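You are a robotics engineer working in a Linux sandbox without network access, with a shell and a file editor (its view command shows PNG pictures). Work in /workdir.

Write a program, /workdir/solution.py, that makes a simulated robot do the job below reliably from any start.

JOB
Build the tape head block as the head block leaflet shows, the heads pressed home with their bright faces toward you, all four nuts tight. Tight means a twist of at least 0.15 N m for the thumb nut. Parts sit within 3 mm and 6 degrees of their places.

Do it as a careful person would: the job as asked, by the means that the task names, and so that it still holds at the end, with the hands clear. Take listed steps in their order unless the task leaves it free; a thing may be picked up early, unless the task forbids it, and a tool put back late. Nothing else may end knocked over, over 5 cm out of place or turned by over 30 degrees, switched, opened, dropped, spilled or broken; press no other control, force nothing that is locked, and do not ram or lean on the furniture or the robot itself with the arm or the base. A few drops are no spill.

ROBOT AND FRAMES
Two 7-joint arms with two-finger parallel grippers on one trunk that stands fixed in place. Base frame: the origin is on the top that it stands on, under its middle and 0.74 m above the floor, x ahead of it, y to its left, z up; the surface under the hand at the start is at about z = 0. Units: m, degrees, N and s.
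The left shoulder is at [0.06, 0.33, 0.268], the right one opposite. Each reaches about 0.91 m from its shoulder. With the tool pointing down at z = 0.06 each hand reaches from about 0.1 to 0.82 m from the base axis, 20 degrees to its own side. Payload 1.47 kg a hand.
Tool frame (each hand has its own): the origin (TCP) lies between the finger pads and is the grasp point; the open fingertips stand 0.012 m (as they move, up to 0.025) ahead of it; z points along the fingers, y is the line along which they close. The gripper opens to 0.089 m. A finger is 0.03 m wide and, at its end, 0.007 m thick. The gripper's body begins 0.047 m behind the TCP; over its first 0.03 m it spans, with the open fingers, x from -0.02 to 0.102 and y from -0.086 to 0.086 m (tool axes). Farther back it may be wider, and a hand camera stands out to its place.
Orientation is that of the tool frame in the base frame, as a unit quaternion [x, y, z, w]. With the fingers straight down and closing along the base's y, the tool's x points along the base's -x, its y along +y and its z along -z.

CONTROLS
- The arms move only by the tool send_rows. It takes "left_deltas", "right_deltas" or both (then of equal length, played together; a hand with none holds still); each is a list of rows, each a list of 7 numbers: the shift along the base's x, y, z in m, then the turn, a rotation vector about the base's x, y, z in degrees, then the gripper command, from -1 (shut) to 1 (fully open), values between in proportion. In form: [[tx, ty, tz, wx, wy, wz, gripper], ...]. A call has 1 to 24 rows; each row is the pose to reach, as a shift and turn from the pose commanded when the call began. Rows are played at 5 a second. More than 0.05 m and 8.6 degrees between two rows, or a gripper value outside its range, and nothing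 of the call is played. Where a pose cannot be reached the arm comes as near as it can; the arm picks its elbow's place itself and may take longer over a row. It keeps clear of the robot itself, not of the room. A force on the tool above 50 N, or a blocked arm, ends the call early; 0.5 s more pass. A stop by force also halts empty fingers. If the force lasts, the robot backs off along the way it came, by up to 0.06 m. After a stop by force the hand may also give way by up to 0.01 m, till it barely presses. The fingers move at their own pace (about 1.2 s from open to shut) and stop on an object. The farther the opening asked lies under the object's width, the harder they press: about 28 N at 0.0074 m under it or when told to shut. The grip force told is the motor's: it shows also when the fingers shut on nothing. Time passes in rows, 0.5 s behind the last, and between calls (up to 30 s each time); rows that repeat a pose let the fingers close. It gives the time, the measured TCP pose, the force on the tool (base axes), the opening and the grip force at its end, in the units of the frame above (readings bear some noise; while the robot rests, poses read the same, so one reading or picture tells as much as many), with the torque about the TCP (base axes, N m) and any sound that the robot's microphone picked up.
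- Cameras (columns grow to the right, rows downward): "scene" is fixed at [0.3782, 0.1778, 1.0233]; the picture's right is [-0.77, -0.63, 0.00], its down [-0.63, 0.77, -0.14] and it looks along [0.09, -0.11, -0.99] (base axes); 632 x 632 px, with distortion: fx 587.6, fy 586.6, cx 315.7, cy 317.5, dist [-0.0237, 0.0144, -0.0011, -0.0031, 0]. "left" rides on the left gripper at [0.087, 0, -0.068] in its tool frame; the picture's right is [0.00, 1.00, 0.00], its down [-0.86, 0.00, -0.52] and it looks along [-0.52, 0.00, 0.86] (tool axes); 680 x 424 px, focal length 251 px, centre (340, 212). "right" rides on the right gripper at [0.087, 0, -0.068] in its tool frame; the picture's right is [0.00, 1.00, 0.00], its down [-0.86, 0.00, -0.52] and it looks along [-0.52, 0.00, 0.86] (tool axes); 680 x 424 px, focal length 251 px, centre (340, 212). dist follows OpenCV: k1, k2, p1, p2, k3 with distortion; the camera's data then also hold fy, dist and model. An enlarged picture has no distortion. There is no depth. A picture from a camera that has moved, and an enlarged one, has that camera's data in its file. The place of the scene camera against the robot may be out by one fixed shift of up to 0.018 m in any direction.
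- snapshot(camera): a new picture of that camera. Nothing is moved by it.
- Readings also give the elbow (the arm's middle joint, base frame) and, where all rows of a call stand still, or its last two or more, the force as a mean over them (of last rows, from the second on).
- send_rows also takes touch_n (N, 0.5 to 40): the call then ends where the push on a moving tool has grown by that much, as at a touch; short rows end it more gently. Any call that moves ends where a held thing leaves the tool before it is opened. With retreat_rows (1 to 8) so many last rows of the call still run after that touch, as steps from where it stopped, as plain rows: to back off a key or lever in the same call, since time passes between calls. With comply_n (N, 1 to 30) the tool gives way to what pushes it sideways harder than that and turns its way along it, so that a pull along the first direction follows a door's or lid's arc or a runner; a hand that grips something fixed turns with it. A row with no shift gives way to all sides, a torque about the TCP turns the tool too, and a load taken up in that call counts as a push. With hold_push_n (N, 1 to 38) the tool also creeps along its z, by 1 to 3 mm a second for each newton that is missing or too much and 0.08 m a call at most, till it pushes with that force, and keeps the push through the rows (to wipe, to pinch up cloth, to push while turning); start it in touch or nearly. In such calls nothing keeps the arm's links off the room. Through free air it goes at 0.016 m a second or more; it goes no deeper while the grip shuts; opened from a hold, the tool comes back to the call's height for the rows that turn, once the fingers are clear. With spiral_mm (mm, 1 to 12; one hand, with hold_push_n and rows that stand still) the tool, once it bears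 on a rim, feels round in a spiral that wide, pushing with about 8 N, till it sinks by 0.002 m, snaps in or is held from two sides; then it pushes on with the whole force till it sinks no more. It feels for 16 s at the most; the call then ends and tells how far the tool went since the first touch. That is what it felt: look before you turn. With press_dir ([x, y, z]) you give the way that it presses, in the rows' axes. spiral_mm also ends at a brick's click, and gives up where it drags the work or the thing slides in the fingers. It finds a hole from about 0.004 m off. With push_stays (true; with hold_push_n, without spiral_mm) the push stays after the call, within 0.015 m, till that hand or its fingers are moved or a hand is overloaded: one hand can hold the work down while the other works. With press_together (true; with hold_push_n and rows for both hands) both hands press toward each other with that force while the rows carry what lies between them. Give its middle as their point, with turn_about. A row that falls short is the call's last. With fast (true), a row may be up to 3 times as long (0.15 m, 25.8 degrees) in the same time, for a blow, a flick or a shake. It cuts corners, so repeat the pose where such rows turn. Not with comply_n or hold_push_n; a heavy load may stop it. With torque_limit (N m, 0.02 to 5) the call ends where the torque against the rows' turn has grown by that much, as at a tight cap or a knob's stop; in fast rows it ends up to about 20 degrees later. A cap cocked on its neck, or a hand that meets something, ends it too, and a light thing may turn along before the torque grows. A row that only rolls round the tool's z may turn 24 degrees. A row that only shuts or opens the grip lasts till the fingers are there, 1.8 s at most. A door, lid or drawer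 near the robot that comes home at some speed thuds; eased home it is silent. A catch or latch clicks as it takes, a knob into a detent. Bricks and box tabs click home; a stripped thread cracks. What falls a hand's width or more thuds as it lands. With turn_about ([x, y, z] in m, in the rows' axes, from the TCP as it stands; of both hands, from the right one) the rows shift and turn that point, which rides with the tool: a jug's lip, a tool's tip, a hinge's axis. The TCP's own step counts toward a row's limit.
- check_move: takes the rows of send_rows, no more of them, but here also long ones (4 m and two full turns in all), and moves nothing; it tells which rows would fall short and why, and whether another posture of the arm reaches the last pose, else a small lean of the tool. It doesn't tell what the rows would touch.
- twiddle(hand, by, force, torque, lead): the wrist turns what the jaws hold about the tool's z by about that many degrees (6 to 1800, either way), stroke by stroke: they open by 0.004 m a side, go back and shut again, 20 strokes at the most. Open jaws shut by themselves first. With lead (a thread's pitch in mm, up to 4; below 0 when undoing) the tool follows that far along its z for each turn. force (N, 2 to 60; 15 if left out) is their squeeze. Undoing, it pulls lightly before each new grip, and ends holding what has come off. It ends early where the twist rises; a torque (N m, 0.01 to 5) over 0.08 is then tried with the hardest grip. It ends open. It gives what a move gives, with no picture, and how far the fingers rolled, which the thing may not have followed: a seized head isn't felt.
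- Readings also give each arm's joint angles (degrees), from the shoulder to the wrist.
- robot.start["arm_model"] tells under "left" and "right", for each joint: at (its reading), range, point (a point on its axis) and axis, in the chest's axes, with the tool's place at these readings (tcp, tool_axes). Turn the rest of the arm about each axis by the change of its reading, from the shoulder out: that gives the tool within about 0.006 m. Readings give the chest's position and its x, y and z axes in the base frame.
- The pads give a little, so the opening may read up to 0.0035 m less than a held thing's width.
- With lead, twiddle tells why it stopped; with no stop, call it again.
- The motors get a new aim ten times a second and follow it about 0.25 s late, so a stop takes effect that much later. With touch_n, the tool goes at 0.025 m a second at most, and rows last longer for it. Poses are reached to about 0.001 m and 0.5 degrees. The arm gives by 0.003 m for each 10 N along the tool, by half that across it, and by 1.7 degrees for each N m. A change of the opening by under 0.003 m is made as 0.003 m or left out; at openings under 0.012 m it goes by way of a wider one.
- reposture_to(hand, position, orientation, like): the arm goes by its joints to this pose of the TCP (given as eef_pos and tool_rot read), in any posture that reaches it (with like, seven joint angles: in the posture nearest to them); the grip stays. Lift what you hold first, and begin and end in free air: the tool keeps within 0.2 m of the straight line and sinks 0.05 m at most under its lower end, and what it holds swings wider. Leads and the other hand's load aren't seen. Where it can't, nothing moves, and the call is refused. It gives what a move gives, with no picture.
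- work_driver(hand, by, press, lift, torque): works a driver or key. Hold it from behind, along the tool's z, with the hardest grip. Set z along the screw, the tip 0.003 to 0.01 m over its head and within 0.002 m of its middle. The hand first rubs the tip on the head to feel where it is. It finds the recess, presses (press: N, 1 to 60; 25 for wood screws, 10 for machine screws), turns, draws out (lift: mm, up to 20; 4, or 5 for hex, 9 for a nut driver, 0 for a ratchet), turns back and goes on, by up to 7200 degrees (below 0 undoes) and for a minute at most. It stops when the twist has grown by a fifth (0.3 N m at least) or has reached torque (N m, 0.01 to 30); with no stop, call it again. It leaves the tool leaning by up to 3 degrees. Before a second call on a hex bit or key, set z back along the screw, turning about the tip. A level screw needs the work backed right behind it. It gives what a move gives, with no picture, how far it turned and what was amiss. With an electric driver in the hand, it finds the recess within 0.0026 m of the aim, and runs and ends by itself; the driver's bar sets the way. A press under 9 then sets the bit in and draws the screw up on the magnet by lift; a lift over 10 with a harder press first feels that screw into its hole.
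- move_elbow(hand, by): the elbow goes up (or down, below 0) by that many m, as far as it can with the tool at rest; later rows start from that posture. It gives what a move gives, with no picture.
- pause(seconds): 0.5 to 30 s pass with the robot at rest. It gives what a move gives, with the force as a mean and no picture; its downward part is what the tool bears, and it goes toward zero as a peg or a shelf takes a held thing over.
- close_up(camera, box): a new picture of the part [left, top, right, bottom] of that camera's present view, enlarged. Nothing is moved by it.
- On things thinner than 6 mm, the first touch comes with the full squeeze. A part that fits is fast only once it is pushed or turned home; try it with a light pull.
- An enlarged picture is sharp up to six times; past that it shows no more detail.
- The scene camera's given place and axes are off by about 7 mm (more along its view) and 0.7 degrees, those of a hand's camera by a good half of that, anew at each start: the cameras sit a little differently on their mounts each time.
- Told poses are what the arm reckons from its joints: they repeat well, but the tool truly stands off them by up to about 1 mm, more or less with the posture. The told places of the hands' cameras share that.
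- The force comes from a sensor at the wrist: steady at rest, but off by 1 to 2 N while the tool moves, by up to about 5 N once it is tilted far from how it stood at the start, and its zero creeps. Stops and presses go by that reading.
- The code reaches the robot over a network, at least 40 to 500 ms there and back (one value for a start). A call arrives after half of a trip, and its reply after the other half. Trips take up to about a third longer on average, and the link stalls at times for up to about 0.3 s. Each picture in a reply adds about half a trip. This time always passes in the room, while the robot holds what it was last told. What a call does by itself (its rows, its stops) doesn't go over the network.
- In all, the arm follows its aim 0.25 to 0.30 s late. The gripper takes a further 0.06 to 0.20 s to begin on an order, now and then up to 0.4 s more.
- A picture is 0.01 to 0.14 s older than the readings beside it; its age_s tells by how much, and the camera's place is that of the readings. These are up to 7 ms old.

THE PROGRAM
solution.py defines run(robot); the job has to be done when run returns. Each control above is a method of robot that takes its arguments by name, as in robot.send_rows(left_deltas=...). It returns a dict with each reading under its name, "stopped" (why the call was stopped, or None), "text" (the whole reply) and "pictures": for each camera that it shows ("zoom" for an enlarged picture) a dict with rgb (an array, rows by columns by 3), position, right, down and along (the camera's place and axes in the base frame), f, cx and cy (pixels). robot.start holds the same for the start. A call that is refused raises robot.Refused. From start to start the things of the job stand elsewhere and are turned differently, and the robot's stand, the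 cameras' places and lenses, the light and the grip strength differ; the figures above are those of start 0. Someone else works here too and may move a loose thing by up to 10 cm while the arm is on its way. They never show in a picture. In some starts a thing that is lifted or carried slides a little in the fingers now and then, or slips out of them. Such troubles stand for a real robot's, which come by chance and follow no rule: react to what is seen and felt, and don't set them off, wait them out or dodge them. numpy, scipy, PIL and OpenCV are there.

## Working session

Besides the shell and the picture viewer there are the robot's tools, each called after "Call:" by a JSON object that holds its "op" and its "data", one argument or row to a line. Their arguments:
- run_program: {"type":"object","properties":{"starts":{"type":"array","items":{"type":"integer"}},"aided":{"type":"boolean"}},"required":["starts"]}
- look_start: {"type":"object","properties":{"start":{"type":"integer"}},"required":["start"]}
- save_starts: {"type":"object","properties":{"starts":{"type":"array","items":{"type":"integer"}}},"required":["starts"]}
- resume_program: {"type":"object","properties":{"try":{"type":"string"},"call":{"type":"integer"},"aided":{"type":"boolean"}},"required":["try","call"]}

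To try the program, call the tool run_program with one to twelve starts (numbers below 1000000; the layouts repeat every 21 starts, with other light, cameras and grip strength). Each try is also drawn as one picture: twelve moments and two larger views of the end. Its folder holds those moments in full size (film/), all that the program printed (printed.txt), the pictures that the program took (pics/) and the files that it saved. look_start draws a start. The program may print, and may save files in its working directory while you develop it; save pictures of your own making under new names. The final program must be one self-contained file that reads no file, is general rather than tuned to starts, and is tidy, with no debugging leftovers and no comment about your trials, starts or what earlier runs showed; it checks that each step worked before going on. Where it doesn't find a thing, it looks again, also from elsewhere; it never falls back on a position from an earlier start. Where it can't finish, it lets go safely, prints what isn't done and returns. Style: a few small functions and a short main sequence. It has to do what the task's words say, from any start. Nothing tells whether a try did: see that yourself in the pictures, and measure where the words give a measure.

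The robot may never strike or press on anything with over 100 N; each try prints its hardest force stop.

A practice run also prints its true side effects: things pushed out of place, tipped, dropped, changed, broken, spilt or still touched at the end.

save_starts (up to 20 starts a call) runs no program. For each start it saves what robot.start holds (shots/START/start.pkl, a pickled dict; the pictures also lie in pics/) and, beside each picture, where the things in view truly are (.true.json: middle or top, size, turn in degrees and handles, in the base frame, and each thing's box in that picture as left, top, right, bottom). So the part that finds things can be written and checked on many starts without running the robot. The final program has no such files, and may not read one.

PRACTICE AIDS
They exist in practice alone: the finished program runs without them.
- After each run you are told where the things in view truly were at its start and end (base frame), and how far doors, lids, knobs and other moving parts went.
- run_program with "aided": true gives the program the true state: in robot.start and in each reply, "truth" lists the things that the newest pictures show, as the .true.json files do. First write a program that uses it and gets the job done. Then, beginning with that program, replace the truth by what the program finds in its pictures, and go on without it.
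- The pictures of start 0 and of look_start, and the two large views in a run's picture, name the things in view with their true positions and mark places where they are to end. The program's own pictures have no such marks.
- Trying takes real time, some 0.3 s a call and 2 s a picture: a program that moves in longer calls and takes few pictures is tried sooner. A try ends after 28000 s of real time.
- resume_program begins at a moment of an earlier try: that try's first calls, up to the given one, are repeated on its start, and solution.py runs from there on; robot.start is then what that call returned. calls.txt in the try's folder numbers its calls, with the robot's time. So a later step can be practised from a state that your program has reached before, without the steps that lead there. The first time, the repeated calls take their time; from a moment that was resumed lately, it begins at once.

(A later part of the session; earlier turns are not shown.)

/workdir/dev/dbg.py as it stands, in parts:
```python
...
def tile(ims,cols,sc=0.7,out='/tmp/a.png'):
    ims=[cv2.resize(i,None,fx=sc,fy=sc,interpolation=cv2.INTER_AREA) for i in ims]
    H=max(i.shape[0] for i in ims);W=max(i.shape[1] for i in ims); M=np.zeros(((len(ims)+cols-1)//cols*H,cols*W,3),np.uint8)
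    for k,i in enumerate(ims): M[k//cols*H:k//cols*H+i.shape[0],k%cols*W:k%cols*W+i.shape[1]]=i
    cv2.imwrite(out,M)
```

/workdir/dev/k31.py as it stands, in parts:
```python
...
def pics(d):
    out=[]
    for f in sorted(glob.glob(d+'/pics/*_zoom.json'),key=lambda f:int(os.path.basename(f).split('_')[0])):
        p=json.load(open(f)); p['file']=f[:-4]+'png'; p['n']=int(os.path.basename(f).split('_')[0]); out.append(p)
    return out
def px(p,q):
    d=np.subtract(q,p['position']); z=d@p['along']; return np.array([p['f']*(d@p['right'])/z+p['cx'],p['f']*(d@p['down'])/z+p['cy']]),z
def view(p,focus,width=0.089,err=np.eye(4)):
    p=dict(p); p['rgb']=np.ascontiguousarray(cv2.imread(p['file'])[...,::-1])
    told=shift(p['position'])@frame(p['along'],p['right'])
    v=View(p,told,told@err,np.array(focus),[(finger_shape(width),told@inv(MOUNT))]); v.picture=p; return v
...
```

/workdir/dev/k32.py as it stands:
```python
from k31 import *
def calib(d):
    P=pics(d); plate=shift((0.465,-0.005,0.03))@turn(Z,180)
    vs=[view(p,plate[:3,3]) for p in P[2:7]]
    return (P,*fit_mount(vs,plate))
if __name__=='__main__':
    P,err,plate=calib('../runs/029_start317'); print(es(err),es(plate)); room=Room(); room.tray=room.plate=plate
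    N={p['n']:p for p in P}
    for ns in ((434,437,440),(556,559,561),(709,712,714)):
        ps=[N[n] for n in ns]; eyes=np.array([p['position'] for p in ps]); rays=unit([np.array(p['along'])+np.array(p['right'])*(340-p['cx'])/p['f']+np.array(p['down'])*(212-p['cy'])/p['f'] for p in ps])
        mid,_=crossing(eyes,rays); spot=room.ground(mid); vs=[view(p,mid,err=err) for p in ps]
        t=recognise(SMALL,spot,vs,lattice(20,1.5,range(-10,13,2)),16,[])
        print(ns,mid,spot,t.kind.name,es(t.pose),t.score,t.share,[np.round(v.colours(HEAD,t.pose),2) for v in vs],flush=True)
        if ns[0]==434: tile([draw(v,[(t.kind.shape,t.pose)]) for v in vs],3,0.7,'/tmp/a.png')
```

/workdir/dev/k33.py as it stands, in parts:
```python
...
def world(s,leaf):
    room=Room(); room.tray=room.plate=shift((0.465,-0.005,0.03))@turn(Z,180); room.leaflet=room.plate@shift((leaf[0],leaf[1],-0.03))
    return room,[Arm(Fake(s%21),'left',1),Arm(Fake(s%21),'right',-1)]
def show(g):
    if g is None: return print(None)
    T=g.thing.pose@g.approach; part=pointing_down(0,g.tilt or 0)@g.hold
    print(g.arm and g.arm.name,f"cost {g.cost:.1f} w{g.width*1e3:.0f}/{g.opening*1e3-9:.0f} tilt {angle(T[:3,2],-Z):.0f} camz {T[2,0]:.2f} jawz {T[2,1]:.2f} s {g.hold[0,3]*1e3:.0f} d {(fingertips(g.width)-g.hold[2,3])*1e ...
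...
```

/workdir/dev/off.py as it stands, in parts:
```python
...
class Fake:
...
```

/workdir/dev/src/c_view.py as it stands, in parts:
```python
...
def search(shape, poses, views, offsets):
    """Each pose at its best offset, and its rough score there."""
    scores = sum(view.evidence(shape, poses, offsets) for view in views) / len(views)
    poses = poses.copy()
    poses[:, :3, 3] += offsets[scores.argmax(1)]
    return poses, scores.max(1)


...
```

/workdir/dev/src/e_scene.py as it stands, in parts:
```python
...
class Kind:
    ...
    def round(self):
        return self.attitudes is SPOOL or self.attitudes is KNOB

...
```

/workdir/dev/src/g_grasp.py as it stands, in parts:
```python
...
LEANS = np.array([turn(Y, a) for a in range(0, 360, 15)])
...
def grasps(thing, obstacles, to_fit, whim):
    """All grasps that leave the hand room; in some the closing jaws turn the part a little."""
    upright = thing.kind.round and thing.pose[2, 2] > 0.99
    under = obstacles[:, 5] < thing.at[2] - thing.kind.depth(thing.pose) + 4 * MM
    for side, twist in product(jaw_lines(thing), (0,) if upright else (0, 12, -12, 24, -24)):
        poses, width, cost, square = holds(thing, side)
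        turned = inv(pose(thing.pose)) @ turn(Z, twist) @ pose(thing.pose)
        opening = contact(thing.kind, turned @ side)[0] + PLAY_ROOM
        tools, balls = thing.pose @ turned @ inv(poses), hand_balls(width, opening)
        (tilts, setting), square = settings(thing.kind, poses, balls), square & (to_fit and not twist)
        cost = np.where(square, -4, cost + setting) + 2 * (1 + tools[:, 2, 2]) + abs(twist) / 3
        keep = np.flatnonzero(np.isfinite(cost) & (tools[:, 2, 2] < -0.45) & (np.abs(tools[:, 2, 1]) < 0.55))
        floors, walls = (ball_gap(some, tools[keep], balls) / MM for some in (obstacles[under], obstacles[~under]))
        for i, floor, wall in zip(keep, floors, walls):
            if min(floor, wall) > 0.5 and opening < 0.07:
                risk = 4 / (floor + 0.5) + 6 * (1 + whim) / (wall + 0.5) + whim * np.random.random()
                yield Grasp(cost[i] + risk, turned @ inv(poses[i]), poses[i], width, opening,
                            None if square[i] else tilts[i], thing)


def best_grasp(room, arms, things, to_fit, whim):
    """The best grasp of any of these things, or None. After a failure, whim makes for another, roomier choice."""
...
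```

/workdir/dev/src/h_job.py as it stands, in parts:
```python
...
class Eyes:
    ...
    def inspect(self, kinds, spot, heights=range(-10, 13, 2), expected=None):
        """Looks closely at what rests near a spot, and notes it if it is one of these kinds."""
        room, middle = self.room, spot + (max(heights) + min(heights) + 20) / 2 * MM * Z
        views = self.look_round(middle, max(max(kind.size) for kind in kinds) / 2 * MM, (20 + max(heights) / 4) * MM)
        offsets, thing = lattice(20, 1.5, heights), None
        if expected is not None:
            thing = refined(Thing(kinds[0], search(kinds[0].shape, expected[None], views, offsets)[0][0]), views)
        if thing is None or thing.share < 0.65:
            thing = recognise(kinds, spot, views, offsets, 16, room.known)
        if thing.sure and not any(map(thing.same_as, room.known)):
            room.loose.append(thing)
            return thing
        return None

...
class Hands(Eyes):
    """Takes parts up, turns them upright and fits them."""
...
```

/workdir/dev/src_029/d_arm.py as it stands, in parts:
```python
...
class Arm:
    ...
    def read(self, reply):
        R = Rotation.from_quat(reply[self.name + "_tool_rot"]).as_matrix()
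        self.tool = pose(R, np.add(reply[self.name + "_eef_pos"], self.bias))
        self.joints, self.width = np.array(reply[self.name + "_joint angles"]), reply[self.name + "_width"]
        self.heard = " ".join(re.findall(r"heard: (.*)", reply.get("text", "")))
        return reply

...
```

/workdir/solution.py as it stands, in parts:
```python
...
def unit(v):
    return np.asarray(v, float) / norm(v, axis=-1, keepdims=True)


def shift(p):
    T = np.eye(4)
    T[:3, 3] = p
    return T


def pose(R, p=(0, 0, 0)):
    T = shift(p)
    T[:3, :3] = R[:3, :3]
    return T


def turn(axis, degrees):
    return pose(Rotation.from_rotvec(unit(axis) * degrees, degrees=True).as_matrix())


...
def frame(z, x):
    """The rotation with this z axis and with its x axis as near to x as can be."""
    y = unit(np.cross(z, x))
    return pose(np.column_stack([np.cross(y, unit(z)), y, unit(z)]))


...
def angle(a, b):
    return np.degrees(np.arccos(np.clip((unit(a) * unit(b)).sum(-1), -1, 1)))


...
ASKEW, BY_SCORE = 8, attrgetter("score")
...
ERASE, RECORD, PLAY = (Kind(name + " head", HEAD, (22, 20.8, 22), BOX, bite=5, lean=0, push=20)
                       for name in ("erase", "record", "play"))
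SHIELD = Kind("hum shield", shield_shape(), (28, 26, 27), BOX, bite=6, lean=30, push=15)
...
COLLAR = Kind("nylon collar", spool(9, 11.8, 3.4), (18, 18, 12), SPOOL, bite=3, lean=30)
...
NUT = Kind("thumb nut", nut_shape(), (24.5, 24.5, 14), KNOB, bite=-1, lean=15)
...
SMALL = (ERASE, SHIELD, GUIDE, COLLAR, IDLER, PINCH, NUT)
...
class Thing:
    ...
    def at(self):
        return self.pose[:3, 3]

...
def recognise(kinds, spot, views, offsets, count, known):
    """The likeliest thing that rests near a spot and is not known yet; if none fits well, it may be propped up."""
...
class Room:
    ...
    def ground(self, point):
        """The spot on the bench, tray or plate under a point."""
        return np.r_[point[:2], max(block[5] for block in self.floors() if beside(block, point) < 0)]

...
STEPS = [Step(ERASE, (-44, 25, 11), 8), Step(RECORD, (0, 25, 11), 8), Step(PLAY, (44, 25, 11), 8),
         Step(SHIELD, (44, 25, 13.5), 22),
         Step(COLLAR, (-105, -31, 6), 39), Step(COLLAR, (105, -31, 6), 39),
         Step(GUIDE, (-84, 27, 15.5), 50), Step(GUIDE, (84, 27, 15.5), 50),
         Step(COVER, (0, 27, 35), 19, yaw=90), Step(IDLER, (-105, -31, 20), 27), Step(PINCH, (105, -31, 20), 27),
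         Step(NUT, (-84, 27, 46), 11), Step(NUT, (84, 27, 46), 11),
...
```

View /tmp/a.png

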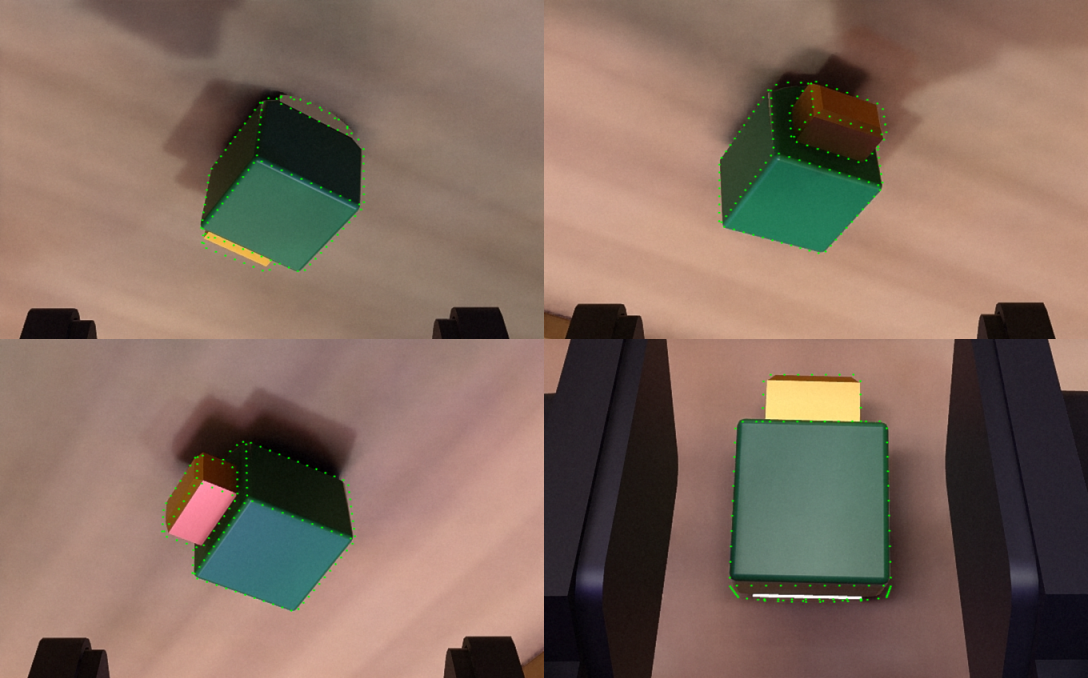

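```bash
cd /workdir/runs; python3 - <<'E'
import glob,re,collections
C=collections.defaultdict(collections.Counter); ex=[]
for f in sorted(glob.glob('02[257]_*/trace.txt')):
    L=open(f).read().split('\n')
    for i,l in enumerate(L):
        m=re.search(r'PICK (.*) (left|right) cost.* tilt (\d+) camz (\S+) s (\S+) d (\S+) put (\S+)',l)
        if not m: continue
        out='ok'; sh=''
        for k in L[i+1:i+9]:
            if 'PICK' in k or 'see' in k or 'lined' in k: break
            if 'short' in k and not sh: sh=k.split()[-1]
            if '!' in k: out=re.sub(r'(erase|record|play) head|thumb nut|tape guide|nylon collar|hum shield|row \d+','X',k.split('! ')[1])[:28]; break
        t=int(round(int(m[3])/15)*15); C[t][out]+=1
        if t==60 or 'met' in out: ex.append((f[:12],m[1],m[3],m[4],m[5],m[6],m[7],sh,out))
for t in sorted(C): print(t,dict(C[t]))
for e in ex[:45]: print(*e)
E
```

```text
0 {'ok': 554, 'the head cover is not home': 1, 'the fingers met something on': 1, 'the X is not home': 3, 'the X did not come up': 7, 'stopped in X (left hand): th': 14, 'the head cover did not come ': 1, 'the jaws did not close on th': 1, 'stopped in X (right hand): t': 4, 'the X is no longer where it ': 3, 'there is no free way for the': 16, 'the pinch roller did not com': 2}
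15 {'ok': 33, 'stopped in X (right hand): t': 3, 'the jaws did not close on th': 1, 'stopped in X (left hand): th': 1, 'there is no free way for the': 2}
30 {'ok': 143, 'stopped in X (left hand): th': 10, 'the fingers met something on': 1, 'stopped in X (right hand): t': 1}
45 {'ok': 24}
60 {'ok': 15, 'the X did not come up': 2, 'stopped in X (left hand): th': 1}
022_start229 play head 60 0.87 -8 2.5 -30 4.6 ok
022_start233 erase head 60 0.86 -8 5.0 -30 12.3 ok
022_start233 erase head 60 0.87 -8 5.0 -30 14.3 ok
022_start233 erase head 60 0.87 -8 5.0 -30 12.5 ok
022_start233 erase head 60 0.87 -8 2.5 -30 5.2 ok
022_start246 erase head 60 0.87 -4 0.0 -30 3.8 ok
022_start246 erase head 60 0.87 -8 5.0 -30 3.8 ok
025_start277 nylon collar 0 0.00 -0 3.0 None 8.7 the fingers met something on
025_start284 erase head 60 0.86 -8 2.5 -30  the X did not come up
025_start284 erase head 60 0.86 -8 2.5 -30 4.8 ok
025_start286 record head 60 0.87 -4 -3.0 -30 2.5 ok
025_start288 erase head 60 0.87 -4 0.0 -30 3.8 ok
025_start291 erase head 60 0.87 -8 2.5 -30 0.9 ok
025_start291 erase head 30 -0.50 4 2.5 60 31.7 the fingers met something on
025_start291 play head 60 0.87 -8 2.5 -30 4.9 ok
025_start292 record head 60 0.87 -8 5.0 -30  the X did not come up
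025_start292 record head 60 0.87 -8 5.0 -30 4.1 ok
025_start292 play head 60 0.87 -8 -0.0 -30 4.2 ok
027_start295 thumb nut 60 0.87 -8 2.5 -30  stopped in X (left hand): th
027_start303 erase head 60 0.87 -8 5.0 -30 3.9 ok
```

```bash
cd /workdir/dev; python3 - <<'E'
def sub(p,a,b):
    s=open(p).read(); assert s.count(a)==1,(p,a); open(p,'w').write(s.replace(a,b))
sub('src/g_grasp.py','''        for i, floor, wall in zip(keep, floors, walls):
''','''        luck = np.random.random(len(LEANS)).repeat(len(poses) // len(LEANS))
        for i, floor, wall in zip(keep, floors, walls):
''')
sub('src/g_grasp.py','+ whim * np.random.random()\n','+ whim * luck[i]\n')
sub('src/h_job.py','''            thing = recognise(kinds, spot, views, offsets, 16, room.known)
''','''            thing = recognise(kinds, spot, views, offsets, 16, room.known)
            if thing.sure and thing.share < 0.7:
                centred = recognise(kinds, np.r_[thing.at[:2], spot[2]], views, offsets, 16, room.known)
                thing = max(thing, centred, key=BY_SCORE)
''')
E
cat > k41.py <<'E'
from k32 import *
from k33 import show,world
P,err,plate=calib('../runs/029_start317'); N={p['n']:p for p in P}; h=Hands(Fake(2)); room=h.room; room.tray=room.plate=pose(frame(Z,plate[:3,0]),plate[:3,3]); room.leaflet=room.plate@shift((0,0.24,-0.03))
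mid=np.array([0.6367,0.1221,0.0017]); h.look_round=lambda *a:[view(N[n],mid,err=err) for n in (709,712,714)]
t=h.inspect(SMALL,room.ground(mid)); print(t.kind.name,es(t.pose),t.score,t.share); show(best_grasp(room,(h.left,h.right),[t],True,3))
room,arms=world(306,(0,0.24)); t=Thing(PLAY,shift((0.491,0.163,0.0104))@turn(Y,4)@turn(X,90)); room.loose=[t]
for whim in (0,1,1,2,2,3,3): show(best_grasp(room,arms,[t],True,whim))
t=Thing(NUT,shift((0.565,0.166,0.007))@turn(X,180)); room.loose=[t]
for whim in (0,3,8): show(best_grasp(room,arms,[t],True,whim))
E
cat > k42.py <<'E'
from k33 import *
room,arms=world(306,(0,0.24))
for kind,T in ((NUT,shift((0.5,0.166,0.0122))@turn(X,90)),(NUT,shift((0.5,0.166,0.007))),(NUT,shift((0.8,-0.1,0.017))),(NUT,shift((0.103,0.055,0.017))),(COLLAR,shift((0.3,0.0,0.016))),(SHIELD,shift((0.103,0.01,0.024))),(NUT,shift((0.452,-0.213,0.0122))@turn(X,90))):
    t=Thing(kind,T); room.loose=[t]
    for whim in (0,4): print(kind.name,end=' '); show(best_grasp(room,arms,[t],True,whim))
E
(./py k42.py > /tmp/o42 2>&1 &); ./py k41.py; sleep 3; cat /tmp/o42; sh mk.sh src/*.py; cd ..; awk 'length>120' solution.py; python3 -m py_compile solution.py; grep -n "\.colour(" solution.py
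```

```text
record head [632.4  99.3  10.8] [-93.   -0.3  73.3] 73.00193589714321 0.801088580574968
left cost 15.6 w30/30 tilt 3 camz 0.00 jawz 0.05 s -8 d 8.0 put 0 lean 90
left cost 6.8 w22/22 tilt 60 camz 0.86 jawz -0.07 s -8 d 2.5 put -30 lean 0
left cost 7.1 w22/22 tilt 60 camz 0.86 jawz -0.07 s -8 d 2.5 put -30 lean 0
left cost 7.3 w22/22 tilt 60 camz 0.86 jawz -0.07 s -8 d 2.5 put -30 lean 0
left cost 8.8 w22/22 tilt 45 camz 0.71 jawz -0.07 s -4 d -3.0 put -45 lean 0
left cost 9.0 w22/22 tilt 60 camz 0.86 jawz -0.07 s -8 d 2.5 put -30 lean 0
left cost 8.5 w22/22 tilt 60 camz 0.86 jawz -0.07 s -8 d 2.5 put -30 lean 0
left cost 8.4 w22/22 tilt 45 camz 0.71 jawz -0.07 s -4 d -3.0 put -45 lean 0
left cost 17.8 w24/24 tilt 60 camz 0.87 jawz -0.00 s -12 d 5.0 put -15 lean 105
left cost 18.8 w24/24 tilt 60 camz 0.87 jawz 0.00 s -12 d 5.0 put -15 lean 105
left cost 20.1 w24/24 tilt 60 camz 0.87 jawz -0.00 s -12 d 5.0 put -15 lean 105
thumb nut left cost 3.8 w24/24 tilt 15 camz -0.26 jawz 0.00 s -8 d 2.5 put 60 lean 15
thumb nut left cost 4.9 w24/24 tilt 15 camz -0.26 jawz 0.00 s -8 d 2.5 put 60 lean 15
thumb nut left cost -3.3 w24/24 tilt 0 camz -0.00 jawz -0.00 s 0 d -1.0 put None lean 0
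thumb nut left cost -2.4 w24/24 tilt 0 camz -0.00 jawz -0.00 s 0 d -1.0 put None lean 0
thumb nut left cost 5.1 w24/24 tilt 45 camz 0.71 jawz 0.00 s -12 d 2.5 put 45 lean 0
thumb nut right cost 6.7 w24/24 tilt 15 camz 0.26 jawz 0.00 s -0 d -0.0 put 15 lean 0
thumb nut right cost 0.4 w24/24 tilt 0 camz -0.00 jawz 0.00 s 0 d -1.0 put None lean 0
thumb nut right cost 9.1 w24/24 tilt 0 camz -0.00 jawz 0.00 s -8 d 2.5 put 0 lean 0
nylon collar left cost -2.2 w18/18 tilt 0 camz -0.00 jawz 0.00 s -0 d 3.0 put None lean 0
nylon collar left cost 1.2 w18/18 tilt 0 camz -0.00 jawz -0.00 s -0 d 3.0 put None lean 0
hum shield left cost 3.6 w26/26 tilt 0 camz -0.00 jawz 0.00 s -4 d 8.0 put 0 lean 0
hum shield left cost 6.8 w26/26 tilt 0 camz -0.00 jawz 0.00 s -8 d 8.0 put 0 lean 0
thumb nut left cost 10.4 w24/24 tilt 0 camz -0.00 jawz -0.00 s 8 d 5.0 put 0 lean 90
thumb nut left cost 14.4 w24/24 tilt 0 camz -0.00 jawz -0.00 s 8 d 5.0 put 0 lean 90
```

```bash
cd /workdir; cp solution.py dev/clean_030.py; md5sum solution.py; grep -n -i -E "truth|pickle|open\(|debug|trial|start [0-9]" solution.py; wc -l solution.py
```

```text
866e094ffd478068221395588586da34  solution.py
1497 solution.py
```

Call:
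{"op": "run_program", "data": {
  "starts": [329,330,331,332,333,334,335,336,337,338]
}}

```text
start 329: the program ran to its end; ended at 3624 s after 1095 calls; force stops 0; side effects: none; picture: runs/030_start329/film.png
truly, at the start (base frame, m): hum shield middle [0.11, 0.029, 0.024], turned -103.0 degrees; tape guide middle [0.678, -0.119, 0.026], turned -128.0 degrees; nylon collar middle [0.717, -0.137, 0.016], turned 164.0 degrees; tape guide middle [0.5, -0.216, 0.009], turned 180.0 degrees; idler roller middle [0.646, 0.007, 0.018], turned 133.0 degrees; pinch roller middle [0.205, 0.045, 0.018], turned 180.0 degrees; head cover middle [0.465, -0.125, 0.027], turned 180.0 degrees; erase head middle [0.809, -0.01, 0.021], turned 38.0 degrees; record head middle [0.442, 0.111, 0.011], turned 80.0 degrees; play head middle [0.828, 0.041, 0.021], turned -94.0 degrees; thumb nut middle [0.787, -0.136, 0.017], turned -24.0 degrees; thumb nut middle [0.185, -0.099, 0.017], turned -138.0 degrees; thumb nut middle [0.595, -0.118, 0.017], turned 115.0 degrees; thumb nut middle [0.452, -0.21, 0.011], turned -100.0 degrees; head block leaflet middle [0.465, -0.332, 0.133], turned 180.0 degrees; head block plate middle [0.465, -0.005, 0.045], turned 180.0 degrees
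truly, at the end (base frame, m): tape guide middle [0.549, -0.033, 0.045], turned 111.0 degrees; tape guide middle [0.381, -0.033, 0.045], turned 1.0 degrees; idler roller middle [0.57, 0.025, 0.05], turned -45.0 degrees; pinch roller middle [0.36, 0.026, 0.05], turned 61.0 degrees; head cover middle [0.465, -0.032, 0.065], turned -180.0 degrees; erase head middle [0.509, -0.031, 0.037], turned -180.0 degrees; record head middle [0.465, -0.031, 0.037], turned 180.0 degrees; play head middle [0.421, -0.031, 0.037], turned 179.0 degrees; thumb nut middle [0.57, 0.025, 0.065], turned -63.0 degrees; thumb nut middle [0.549, -0.033, 0.077], turned 107.0 degrees; thumb nut middle [0.381, -0.032, 0.077], turned 95.0 degrees; thumb nut middle [0.36, 0.026, 0.065], turned 27.0 degrees; head block leaflet middle [0.465, -0.332, 0.133], turned 180.0 degrees
Trying again: no thumb nut can be found.
The head block is built.

start 330: the program ran to its end; ended at 3146 s after 1021 calls; force stops 0; side effects: none; picture: runs/030_start330/film.png
truly, at the start (base frame, m): hum shield middle [0.118, 0.06, 0.024], turned 150.0 degrees; tape guide middle [0.332, -0.146, 0.026], turned -64.0 degrees; nylon collar middle [0.737, -0.087, 0.016], turned -114.0 degrees; tape guide middle [0.285, -0.01, 0.026], turned 180.0 degrees; nylon collar middle [0.22, -0.019, 0.016], turned 162.0 degrees; idler roller middle [0.809, -0.046, 0.018], turned -22.0 degrees; pinch roller middle [0.234, 0.05, 0.018], turned -55.0 degrees; head cover middle [0.465, -0.125, 0.027], turned 180.0 degrees; erase head middle [0.83, 0.099, 0.015], turned 179.0 degrees; record head middle [0.53, 0.091, 0.011], turned 91.0 degrees; play head middle [0.805, 0.011, 0.021], turned -36.0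 degrees; thumb nut middle [0.692, -0.162, 0.017], turned -142.0 degrees; thumb nut middle [0.231, -0.15, 0.017], turned 79.0 degrees; thumb nut middle [0.394, -0.21, 0.011], turned -130.0 degrees; thumb nut middle [0.287, -0.16, 0.017], turned -160.0 degrees; head block leaflet middle [0.478, -0.335, 0.133], turned 180.0 degrees
truly, at the end (base frame, m): tape guide middle [0.381, -0.032, 0.045], turned -109.0 degrees; idler roller middle [0.57, 0.026, 0.05], turned -72.0 degrees; pinch roller middle [0.36, 0.026, 0.05], turned 115.0 degrees; head cover middle [0.466, -0.032, 0.065], turned 180.0 degrees; erase head middle [0.509, -0.031, 0.037], turned 180.0 degrees; record head middle [0.465, -0.03, 0.037], turned 180.0 degrees; play head middle [0.421, -0.03, 0.037], turned 180.0 degrees; thumb nut middle [0.57, 0.026, 0.065], turned 59.0 degrees; thumb nut middle [0.549, -0.032, 0.077], turned -164.0 degrees; thumb nut middle [0.36, 0.026, 0.065], turned -63.0 degrees; thumb nut middle [0.381, -0.032, 0.077], turned 70.0 degrees; head block leaflet middle [0.478, -0.335, 0.133], turned 180.0 degrees
Trying again: the fingers met something on their way to the erase head.
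Trying again: stopped in row 9 (left hand): the held thing left the tool.
Trying again: the thumb nut is no longer where it was.
The head block is built.

start 331: the program ran to its end; ended at 2720 s after 868 calls; force stops 0; side effects: none; picture: runs/030_start331/film.png
truly, at the start (base frame, m): hum shield middle [0.28, 0.051, 0.024], turned 180.0 degrees; tape guide middle [0.474, -0.19, 0.026], turned 5.0 degrees; nylon collar middle [0.68, 0.008, 0.016], turned 72.0 degrees; tape guide middle [0.349, -0.187, 0.026], turned -171.0 degrees; nylon collar middle [0.24, -0.053, 0.016], turned -41.0 degrees; idler roller middle [0.694, -0.11, 0.018], turned 31.0 degrees; pinch roller middle [0.205, 0.045, 0.018], turned 180.0 degrees; head cover middle [0.465, -0.125, 0.027], turned 180.0 degrees; erase head middle [0.752, -0.159, 0.021], turned 115.0 degrees; record head middle [0.814, -0.064, 0.021], turned -6.0 degrees; play head middle [0.768, -0.115, 0.021], turned -122.0 degrees; thumb nut middle [0.773, 0.024, 0.017], turned -54.0 degrees; thumb nut middle [0.363, 0.088, 0.011], turned 111.0 degrees; thumb nut middle [0.6, -0.118, 0.017], turned 46.0 degrees; thumb nut middle [0.299, -0.089, 0.017], turned 167.0 degrees; head block leaflet middle [0.416, -0.329, 0.133], turned -178.0 degrees
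truly, at the end (base frame, m): hum shield middle [0.42, -0.03, 0.044], turned 179.0 degrees; tape guide middle [0.548, -0.032, 0.045], turned 132.0 degrees; nylon collar middle [0.359, 0.027, 0.036], turned -14.0 degrees; tape guide middle [0.38, -0.031, 0.045], turned -50.0 degrees; nylon collar middle [0.569, 0.026, 0.036], turned -34.0 degrees; idler roller middle [0.57, 0.026, 0.05], turned -14.0 degrees; pinch roller middle [0.359, 0.027, 0.05], turned 129.0 degrees; head cover middle [0.464, -0.032, 0.065], turned 180.0 degrees; erase head middle [0.507, -0.03, 0.037], turned 180.0 degrees; record head middle [0.464, -0.03, 0.037], turned 179.0 degrees; play head middle [0.42, -0.029, 0.037], turned 180.0 degrees; thumb nut middle [0.359, 0.028, 0.065], turned 52.0 degrees; thumb nut middle [0.569, 0.026, 0.065], turned -87.0 degrees; thumb nut middle [0.38, -0.031, 0.077], turned 42.0 degrees; thumb nut middle [0.548, -0.032, 0.077], turned -26.0 degrees; head block leaflet middle [0.416, -0.329, 0.133], turned -178.0 degrees
Trying again: the erase head is no longer where it was.
Trying again: stopped in row 1 (left hand): the held thing left the tool.
The head block is built.

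start 332: the program ran to its end; ended at 2695 s after 841 calls; force stops 0; side effects: none; picture: runs/030_start332/film.png
truly, at the start (base frame, m): hum shield middle [0.134, -0.098, 0.024], turned -152.0 degrees; tape guide middle [0.648, -0.125, 0.026], turned 84.0 degrees; nylon collar middle [0.639, 0.017, 0.016], turned 39.0 degrees; tape guide middle [0.275, -0.147, 0.026], turned -172.0 degrees; nylon collar middle [0.254, 0.04, 0.016], turned 108.0 degrees; idler roller middle [0.755, -0.127, 0.018], turned -150.0 degrees; pinch roller middle [0.205, 0.045, 0.018], turned 180.0 degrees; head cover middle [0.465, -0.125, 0.027], turned 180.0 degrees; erase head middle [0.695, -0.17, 0.021], turned -143.0 degrees; record head middle [0.805, 0.035, 0.021], turned 174.0 degrees; play head middle [0.802, -0.044, 0.021], turned 2.0 degrees; thumb nut middle [0.683, 0.015, 0.017], turned -79.0 degrees; thumb nut middle [0.103, 0.055, 0.017], turned -75.0 degrees; thumb nut middle [0.641, -0.036, 0.017], turned 127.0 degrees; thumb nut middle [0.414, -0.196, 0.017], turned -7.0 degrees; head block plate middle [0.465, -0.005, 0.045], turned 180.0 degrees
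truly, at the end (base frame, m): hum shield middle [0.422, -0.031, 0.044], turned 180.0 degrees; tape guide middle [0.381, -0.032, 0.045], turned 149.0 degrees; nylon collar middle [0.36, 0.025, 0.036], turned -50.0 degrees; tape guide middle [0.549, -0.033, 0.045], turned -172.0 degrees; nylon collar middle [0.57, 0.025, 0.036], turned 0.0 degrees; idler roller middle [0.57, 0.026, 0.05], turned -43.0 degrees; pinch roller middle [0.36, 0.026, 0.05], turned 104.0 degrees; head cover middle [0.466, -0.033, 0.065], turned 180.0 degrees; erase head middle [0.509, -0.031, 0.037], turned 180.0 degrees; record head middle [0.465, -0.031, 0.037], turned -179.0 degrees; play head middle [0.421, -0.031, 0.037], turned 180.0 degrees; thumb nut middle [0.57, 0.025, 0.065], turned 86.0 degrees; thumb nut middle [0.36, 0.026, 0.065], turned 108.0 degrees; thumb nut middle [0.381, -0.032, 0.077], turned 170.0 degrees; thumb nut middle [0.549, -0.033, 0.077], turned 166.0 degrees; head block leaflet middle [0.471, -0.34, 0.133], turned -179.0 degrees
Trying again: stopped in row 5 (left hand): the held thing left the tool.
The head block is built.

start 333: the program ran to its end; ended at 3052 s after 968 calls; force stops 0; side effects: none; picture: runs/030_start333/film.png
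truly, at the start (base frame, m): hum shield middle [0.11, -0.031, 0.024], turned 179.0 degrees; tape guide middle [0.609, -0.094, 0.026], turned -77.0 degrees; nylon collar middle [0.613, 0.089, 0.01], turned 15.0 degrees; tape guide middle [0.311, -0.164, 0.026], turned -32.0 degrees; nylon collar middle [0.242, 0.012, 0.016], turned -93.0 degrees; idler roller middle [0.807, 0.059, 0.018], turned 48.0 degrees; pinch roller middle [0.256, -0.06, 0.018], turned 15.0 degrees; head cover middle [0.465, -0.125, 0.027], turned 180.0 degrees; erase head middle [0.794, -0.038, 0.021], turned -72.0 degrees; record head middle [0.636, 0.018, 0.021], turned 69.0 degrees; play head middle [0.759, -0.132, 0.021], turned -109.0 degrees; thumb nut middle [0.72, -0.067, 0.017], turned 22.0 degrees; thumb nut middle [0.256, 0.061, 0.017], turned -157.0 degrees; thumb nut middle [0.582, -0.181, 0.017], turned -127.0 degrees; thumb nut middle [0.532, -0.208, 0.012], turned -31.0 degrees; head block plate middle [0.465, -0.005, 0.045], turned 180.0 degrees
truly, at the end (base frame, m): hum shield middle [0.422, -0.032, 0.044], turned -180.0 degrees; tape guide middle [0.381, -0.032, 0.045], turned -22.0 degrees; nylon collar middle [0.36, 0.026, 0.036], turned -128.0 degrees; tape guide middle [0.549, -0.032, 0.045], turned -94.0 degrees; idler roller middle [0.57, 0.026, 0.05], turned 48.0 degrees; pinch roller middle [0.361, 0.026, 0.05], turned 178.0 degrees; head cover middle [0.466, -0.032, 0.065], turned -180.0 degrees; erase head middle [0.509, -0.031, 0.037], turned 180.0 degrees; record head middle [0.465, -0.031, 0.037], turned -180.0 degrees; thumb nut middle [0.57, 0.026, 0.065], turned 74.0 degrees; thumb nut middle [0.549, -0.032, 0.077], turned 79.0 degrees; thumb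 nut middle [0.381, -0.032, 0.077], turned -42.0 degrees; thumb nut middle [0.36, 0.026, 0.065], turned 53.0 degrees; head block leaflet middle [0.476, -0.339, 0.133], turned 180.0 degrees
Trying again: the erase head did not come up.
Trying again: stopped in row 10 (left hand): the held thing left the tool.
The head block is built.

start 334: the program ran to its end; ended at 2651 s after 818 calls; force stops 0; side effects: none; picture: runs/030_start334/film.png
truly, at the start (base frame, m): tape guide middle [0.592, -0.13, 0.026], turned -4.0 degrees; nylon collar middle [0.629, 0.019, 0.016], turned -122.0 degrees; tape guide middle [0.292, -0.122, 0.026], turned 170.0 degrees; idler roller middle [0.741, -0.124, 0.018], turned 141.0 degrees; pinch roller middle [0.228, 0.04, 0.018], turned 45.0 degrees; head cover middle [0.465, -0.125, 0.027], turned 180.0 degrees; erase head middle [0.779, -0.049, 0.021], turned 92.0 degrees; record head middle [0.45, 0.091, 0.01], turned 90.0 degrees; play head middle [0.848, 0.101, 0.011], turned -86.0 degrees; thumb nut middle [0.801, 0.031, 0.017], turned -27.0 degrees; thumb nut middle [0.233, -0.131, 0.017], turned 89.0 degrees; thumb nut middle [0.655, -0.143, 0.017], turned 33.0 degrees; thumb nut middle [0.271, -0.024, 0.017], turned -31.0 degrees; head block leaflet middle [0.414, -0.331, 0.133], turned -178.0 degrees; head block tray middle [0.465, -0.06, 0.011], turned 180.0 degrees; head block plate middle [0.465, -0.005, 0.045], turned 180.0 degrees
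truly, at the end (base frame, m): hum shield middle [0.421, -0.03, 0.044], turned 180.0 degrees; tape guide middle [0.38, -0.031, 0.045], turned 168.0 degrees; nylon collar middle [0.36, 0.027, 0.036], turned -52.0 degrees; tape guide middle [0.549, -0.033, 0.045], turned -166.0 degrees; idler roller middle [0.569, 0.026, 0.05], turned -167.0 degrees; pinch roller middle [0.359, 0.027, 0.05], turned 62.0 degrees; head cover middle [0.465, -0.032, 0.065], turned 180.0 degrees; erase head middle [0.508, -0.031, 0.037], turned 180.0 degrees; record head middle [0.464, -0.03, 0.037], turned 180.0 degrees; play head middle [0.42, -0.03, 0.037], turned 179.0 degrees; thumb nut middle [0.36, 0.027, 0.065], turned -148.0 degrees; thumb nut middle [0.548, -0.032, 0.077], turned 67.0 degrees; thumb nut middle [0.57, 0.026, 0.065], turned 73.0 degrees; thumb nut middle [0.38, -0.031, 0.077], turned -44.0 degrees; head block leaflet middle [0.414, -0.331, 0.133], turned -178.0 degrees
Trying again: the thumb nut is no longer where it was.
The head block is built.

start 335: the program ran to its end; ended at 2797 s after 891 calls; force stops 0; side effects: none; picture: runs/030_start335/film.png
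truly, at the start (base frame, m): hum shield middle [0.187, -0.01, 0.024], turned 136.0 degrees; tape guide middle [0.527, -0.173, 0.026], turned 60.0 degrees; nylon collar middle [0.719, -0.131, 0.016], turned -103.0 degrees; tape guide middle [0.323, -0.176, 0.026], turned 75.0 degrees; nylon collar middle [0.243, -0.028, 0.016], turned -82.0 degrees; idler roller middle [0.71, -0.075, 0.018], turned 180.0 degrees; pinch roller middle [0.205, 0.045, 0.018], turned 180.0 degrees; head cover middle [0.465, -0.125, 0.027], turned 180.0 degrees; erase head middle [0.399, 0.103, 0.011], turned -72.0 degrees; record head middle [0.672, -0.002, 0.021], turned -136.0 degrees; play head middle [0.825, -0.049, 0.021], turned -41.0 degrees; thumb nut middle [0.797, -0.004, 0.017], turned 35.0 degrees; thumb nut middle [0.129, 0.022, 0.017], turned 2.0 degrees; thumb nut middle [0.678, -0.147, 0.017], turned -102.0 degrees; thumb nut middle [0.425, -0.197, 0.017], turned 130.0 degrees; head block leaflet middle [0.456, -0.339, 0.133], turned 178.0 degrees
truly, at the end (base frame, m): tape guide middle [0.381, -0.032, 0.045], turned 121.0 degrees; tape guide middle [0.549, -0.032, 0.045], turned -7.0 degrees; nylon collar middle [0.57, 0.026, 0.036], turned -168.0 degrees; idler roller middle [0.57, 0.027, 0.05], turned -115.0 degrees; pinch roller middle [0.36, 0.027, 0.05], turned -56.0 degrees; head cover middle [0.464, -0.031, 0.065], turned -180.0 degrees; erase head middle [0.509, -0.03, 0.037], turned -180.0 degrees; record head middle [0.465, -0.03, 0.037], turned -179.0 degrees; play head middle [0.421, -0.03, 0.037], turned -179.0 degrees; thumb nut middle [0.36, 0.026, 0.065], turned 5.0 degrees; thumb nut middle [0.381, -0.032, 0.077], turned 166.0 degrees; thumb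 nut middle [0.57, 0.026, 0.065], turned 50.0 degrees; thumb nut middle [0.549, -0.032, 0.077], turned -33.0 degrees; head block leaflet middle [0.456, -0.339, 0.133], turned 178.0 degrees
The head block is built.

start 336: the program ran to its end; ended at 3669 s after 1128 calls; force stops 0; side effects: none; picture: runs/030_start336/film.png
truly, at the start (base frame, m): hum shield middle [0.188, -0.063, 0.024], turned 155.0 degrees; tape guide middle [0.594, -0.171, 0.026], turned 30.0 degrees; nylon collar middle [0.676, 0.017, 0.016], turned 9.0 degrees; tape guide middle [0.275, -0.063, 0.026], turned -1.0 degrees; nylon collar middle [0.263, 0.003, 0.016], turned -165.0 degrees; idler roller middle [0.687, -0.048, 0.018], turned -119.0 degrees; pinch roller middle [0.205, 0.045, 0.018], turned 180.0 degrees; head cover middle [0.465, -0.125, 0.027], turned 180.0 degrees; erase head middle [0.729, -0.144, 0.021], turned 81.0 degrees; record head middle [0.739, 0.007, 0.021], turned 24.0 degrees; play head middle [0.828, -0.02, 0.021], turned 78.0 degrees; thumb nut middle [0.792, -0.13, 0.017], turned 172.0 degrees; thumb nut middle [0.164, -0.13, 0.017], turned 85.0 degrees; thumb nut middle [0.618, -0.096, 0.017], turned 129.0 degrees; thumb nut middle [0.46, -0.197, 0.017], turned -76.0 degrees; head block leaflet middle [0.465, -0.332, 0.133], turned 180.0 degrees
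truly, at the end (base frame, m): hum shield middle [0.421, -0.029, 0.044], turned 180.0 degrees; tape guide middle [0.381, -0.031, 0.045], turned 60.0 degrees; nylon collar middle [0.36, 0.027, 0.036], turned 103.0 degrees; tape guide middle [0.549, -0.032, 0.045], turned 144.0 degrees; nylon collar middle [0.571, 0.026, 0.036], turned 102.0 degrees; idler roller middle [0.571, 0.026, 0.05], turned 117.0 degrees; pinch roller middle [0.36, 0.028, 0.05], turned -110.0 degrees; head cover middle [0.465, -0.032, 0.065], turned 179.0 degrees; record head middle [0.465, -0.03, 0.037], turned 179.0 degrees; play head middle [0.421, -0.029, 0.037], turned 180.0 degrees; thumb nut middle [0.36, 0.028, 0.065], turned 138.0 degrees; thumb nut middle [0.549, -0.032, 0.077], turned -25.0 degrees; thumb nut middle [0.57, 0.026, 0.065], turned 28.0 degrees; thumb nut middle [0.381, -0.031, 0.077], turned 9.0 degrees; head block leaflet middle [0.465, -0.332, 0.133], turned 180.0 degrees
Trying again: the erase head did not come up.
Trying again: the erase head did not come up.
Trying again: stopped in row 5 (right hand): the held thing left the tool.
Trying again: the erase head is no longer where it was.
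Trying again: stopped in row 10 (left hand): the held thing left the tool.
Trying again: stopped in row 5 (left hand): the held thing left the tool.
Trying again: the record head did not come up.
Trying again: the play head did not come up.
The head block is built.

start 337: the program ran to its end; ended at 2727 s after 899 calls; force stops 0; side effects: none; picture: runs/030_start337/film.png
truly, at the start (base frame, m): hum shield middle [0.103, 0.01, 0.024], turned 62.0 degrees; tape guide middle [0.538, -0.221, 0.009], turned 0.0 degrees; nylon collar middle [0.534, 0.089, 0.01], turned -170.0 degrees; tape guide middle [0.276, -0.107, 0.026], turned -88.0 degrees; nylon collar middle [0.247, -0.042, 0.016], turned -130.0 degrees; idler roller middle [0.761, -0.148, 0.018], turned 151.0 degrees; pinch roller middle [0.205, 0.045, 0.018], turned 180.0 degrees; head cover middle [0.465, -0.125, 0.027], turned 180.0 degrees; erase head middle [0.696, 0.028, 0.023], turned 0.0 degrees; record head middle [0.799, 0.072, 0.021], turned -96.0 degrees; play head middle [0.796, 0.013, 0.021], turned -74.0 degrees; thumb nut middle [0.687, -0.124, 0.017], turned -160.0 degrees; thumb nut middle [0.203, -0.13, 0.017], turned 16.0 degrees; thumb nut middle [0.636, -0.125, 0.017], turned -156.0 degrees; thumb nut middle [0.317, -0.129, 0.017], turned -133.0 degrees; head block leaflet middle [0.53, -0.338, 0.133], turned -180.0 degrees
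truly, at the end (base frame, m): tape guide middle [0.381, -0.032, 0.045], turned -155.0 degrees; nylon collar middle [0.36, 0.026, 0.036], turned -45.0 degrees; tape guide middle [0.549, -0.033, 0.045], turned -82.0 degrees; idler roller middle [0.57, 0.025, 0.05], turned -10.0 degrees; pinch roller middle [0.36, 0.026, 0.05], turned -176.0 degrees; head cover middle [0.465, -0.033, 0.065], turned -180.0 degrees; erase head middle [0.509, -0.031, 0.037], turned -180.0 degrees; record head middle [0.465, -0.031, 0.037], turned 180.0 degrees; play head middle [0.421, -0.031, 0.037], turned -180.0 degrees; thumb nut middle [0.57, 0.026, 0.065], turned 124.0 degrees; thumb nut middle [0.381, -0.032, 0.077], turned -82.0 degrees; thumb nut middle [0.36, 0.026, 0.065], turned -83.0 degrees; thumb nut middle [0.549, -0.032, 0.077], turned -148.0 degrees
Trying again: the jaws did not close on the erase head.
Trying again: the erase head is not where it was set down.
The head block is built.

start 338: the program ran to its end; ended at 2766 s after 907 calls; force stops 0; side effects: none; picture: runs/030_start338/film.png
truly, at the start (base frame, m): hum shield middle [0.152, -0.01, 0.024], turned 4.0 degrees; tape guide middle [0.619, -0.17, 0.026], turned -133.0 degrees; nylon collar middle [0.791, -0.127, 0.016], turned -38.0 degrees; tape guide middle [0.335, -0.102, 0.026], turned 53.0 degrees; nylon collar middle [0.234, -0.042, 0.016], turned -38.0 degrees; idler roller middle [0.735, -0.116, 0.018], turned -162.0 degrees; pinch roller middle [0.205, 0.045, 0.018], turned 180.0 degrees; head cover middle [0.465, -0.125, 0.027], turned 180.0 degrees; erase head middle [0.807, 0.091, 0.013], turned -2.0 degrees; record head middle [0.655, 0.003, 0.02],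 turned -166.0 degrees; play head middle [0.822, -0.024, 0.02], turned 154.0 degrees; thumb nut middle [0.736, -0.168, 0.017], turned -169.0 degrees; thumb nut middle [0.119, 0.089, 0.011], turned -165.0 degrees; thumb nut middle [0.522, -0.185, 0.017], turned 21.0 degrees; thumb nut middle [0.294, -0.02, 0.017], turned -93.0 degrees; head block leaflet middle [0.457, -0.33, 0.133], turned -178.0 degrees
truly, at the end (base frame, m): tape guide middle [0.379, -0.026, 0.045], turned -95.0 degrees; tape guide middle [0.547, -0.032, 0.045], turned 32.0 degrees; idler roller middle [0.57, 0.025, 0.05], turned 46.0 degrees; pinch roller middle [0.36, 0.032, 0.05], turned 144.0 degrees; head cover middle [0.464, -0.029, 0.065], turned 178.0 degrees; erase head middle [0.507, -0.029, 0.037], turned 178.0 degrees; record head middle [0.463, -0.027, 0.037], turned 178.0 degrees; thumb nut middle [0.57, 0.026, 0.065], turned 47.0 degrees; thumb nut middle [0.36, 0.033, 0.065], turned 44.0 degrees; thumb nut middle [0.379, -0.026, 0.077], turned -128.0 degrees; thumb nut middle [0.547, -0.032, 0.077], turned 41.0 degrees; head block leaflet middle [0.457, -0.33, 0.133], turned -178.0 degrees
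Trying again: the thumb nut is not home.
Trying again: the thumb nut is no longer where it was.
The head block is built.
```

```bash
cd /workdir/dev; md5sum ../solution.py ../runs/030_start338/solution.py; ./py - <<'E'
from k31 import *
ims=[]
for s in range(329,339):
    P=pics(f'../runs/030_start{s}')
    # for each run: the sharpest late close-up of the play head's seat, of both collar seats, and the last whole view
    for q in ((0.421,-0.031,0.045),(0.570,0.026,0.045),(0.360,0.026,0.045),(0.465,-0.02,0.045)):
        best=None
        for p in P[-16:]:
            u,z=px(p,q); half=0.075 if q[0]==0.465 else 0.035; r=half*p['f']/z
            im=cv2.imread(p['file']); h,w=im.shape[:2]
            m=min(u[0],w-u[0],u[1],h-u[1])/r
            ray=unit(np.subtract(p['position'],q)); sc=min(m,0.9)*4+(1-ray[2])*2+0.5*ray[1]*(q[1]<0)
            if z>0.05 and (best is None or sc>best[0]): best=(sc,im,u,r)
        _,im,u,r=best; c=cv2.resize(cv2.getRectSubPix(im,(int(2*r),int(2*r)),tuple(u)),(190,190)); c=(255*(c/255.)**0.7).astype(np.uint8); cv2.putText(c,str(s),(2,14),0,0.5,(0,255,0)); ims.append(c)
tile(ims,8,1,'/tmp/a.png')
end={0:(507,-29),1:(463,-27),6:(547,-32),7:(379,-26),8:(464,-29),9:(570,25),10:(360,32),11:(547,-32),12:(379,-26),13:(570,26),14:(360,33)}
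A=np.array([complex(*STEPS[i].seat[:2]) for i in end]); B=np.array([complex(*v) for v in end.values()])
R=((B-B.mean())*np.conj(A-A.mean())).sum(); R/=abs(R); print('338: plate yaw',np.degrees(np.angle(R)),'off (mm)',np.abs(B-B.mean()-R*(A-A.mean())).round(1))
E
```

```text
866e094ffd478068221395588586da34  ../solution.py
866e094ffd478068221395588586da34  ../runs/030_start338/solution.py
338: plate yaw 178.03581410993488 off (mm) [0.5 0.2 0.1 0.2 0.9 0.3 0.5 0.1 0.2 0.7 0.5]
```

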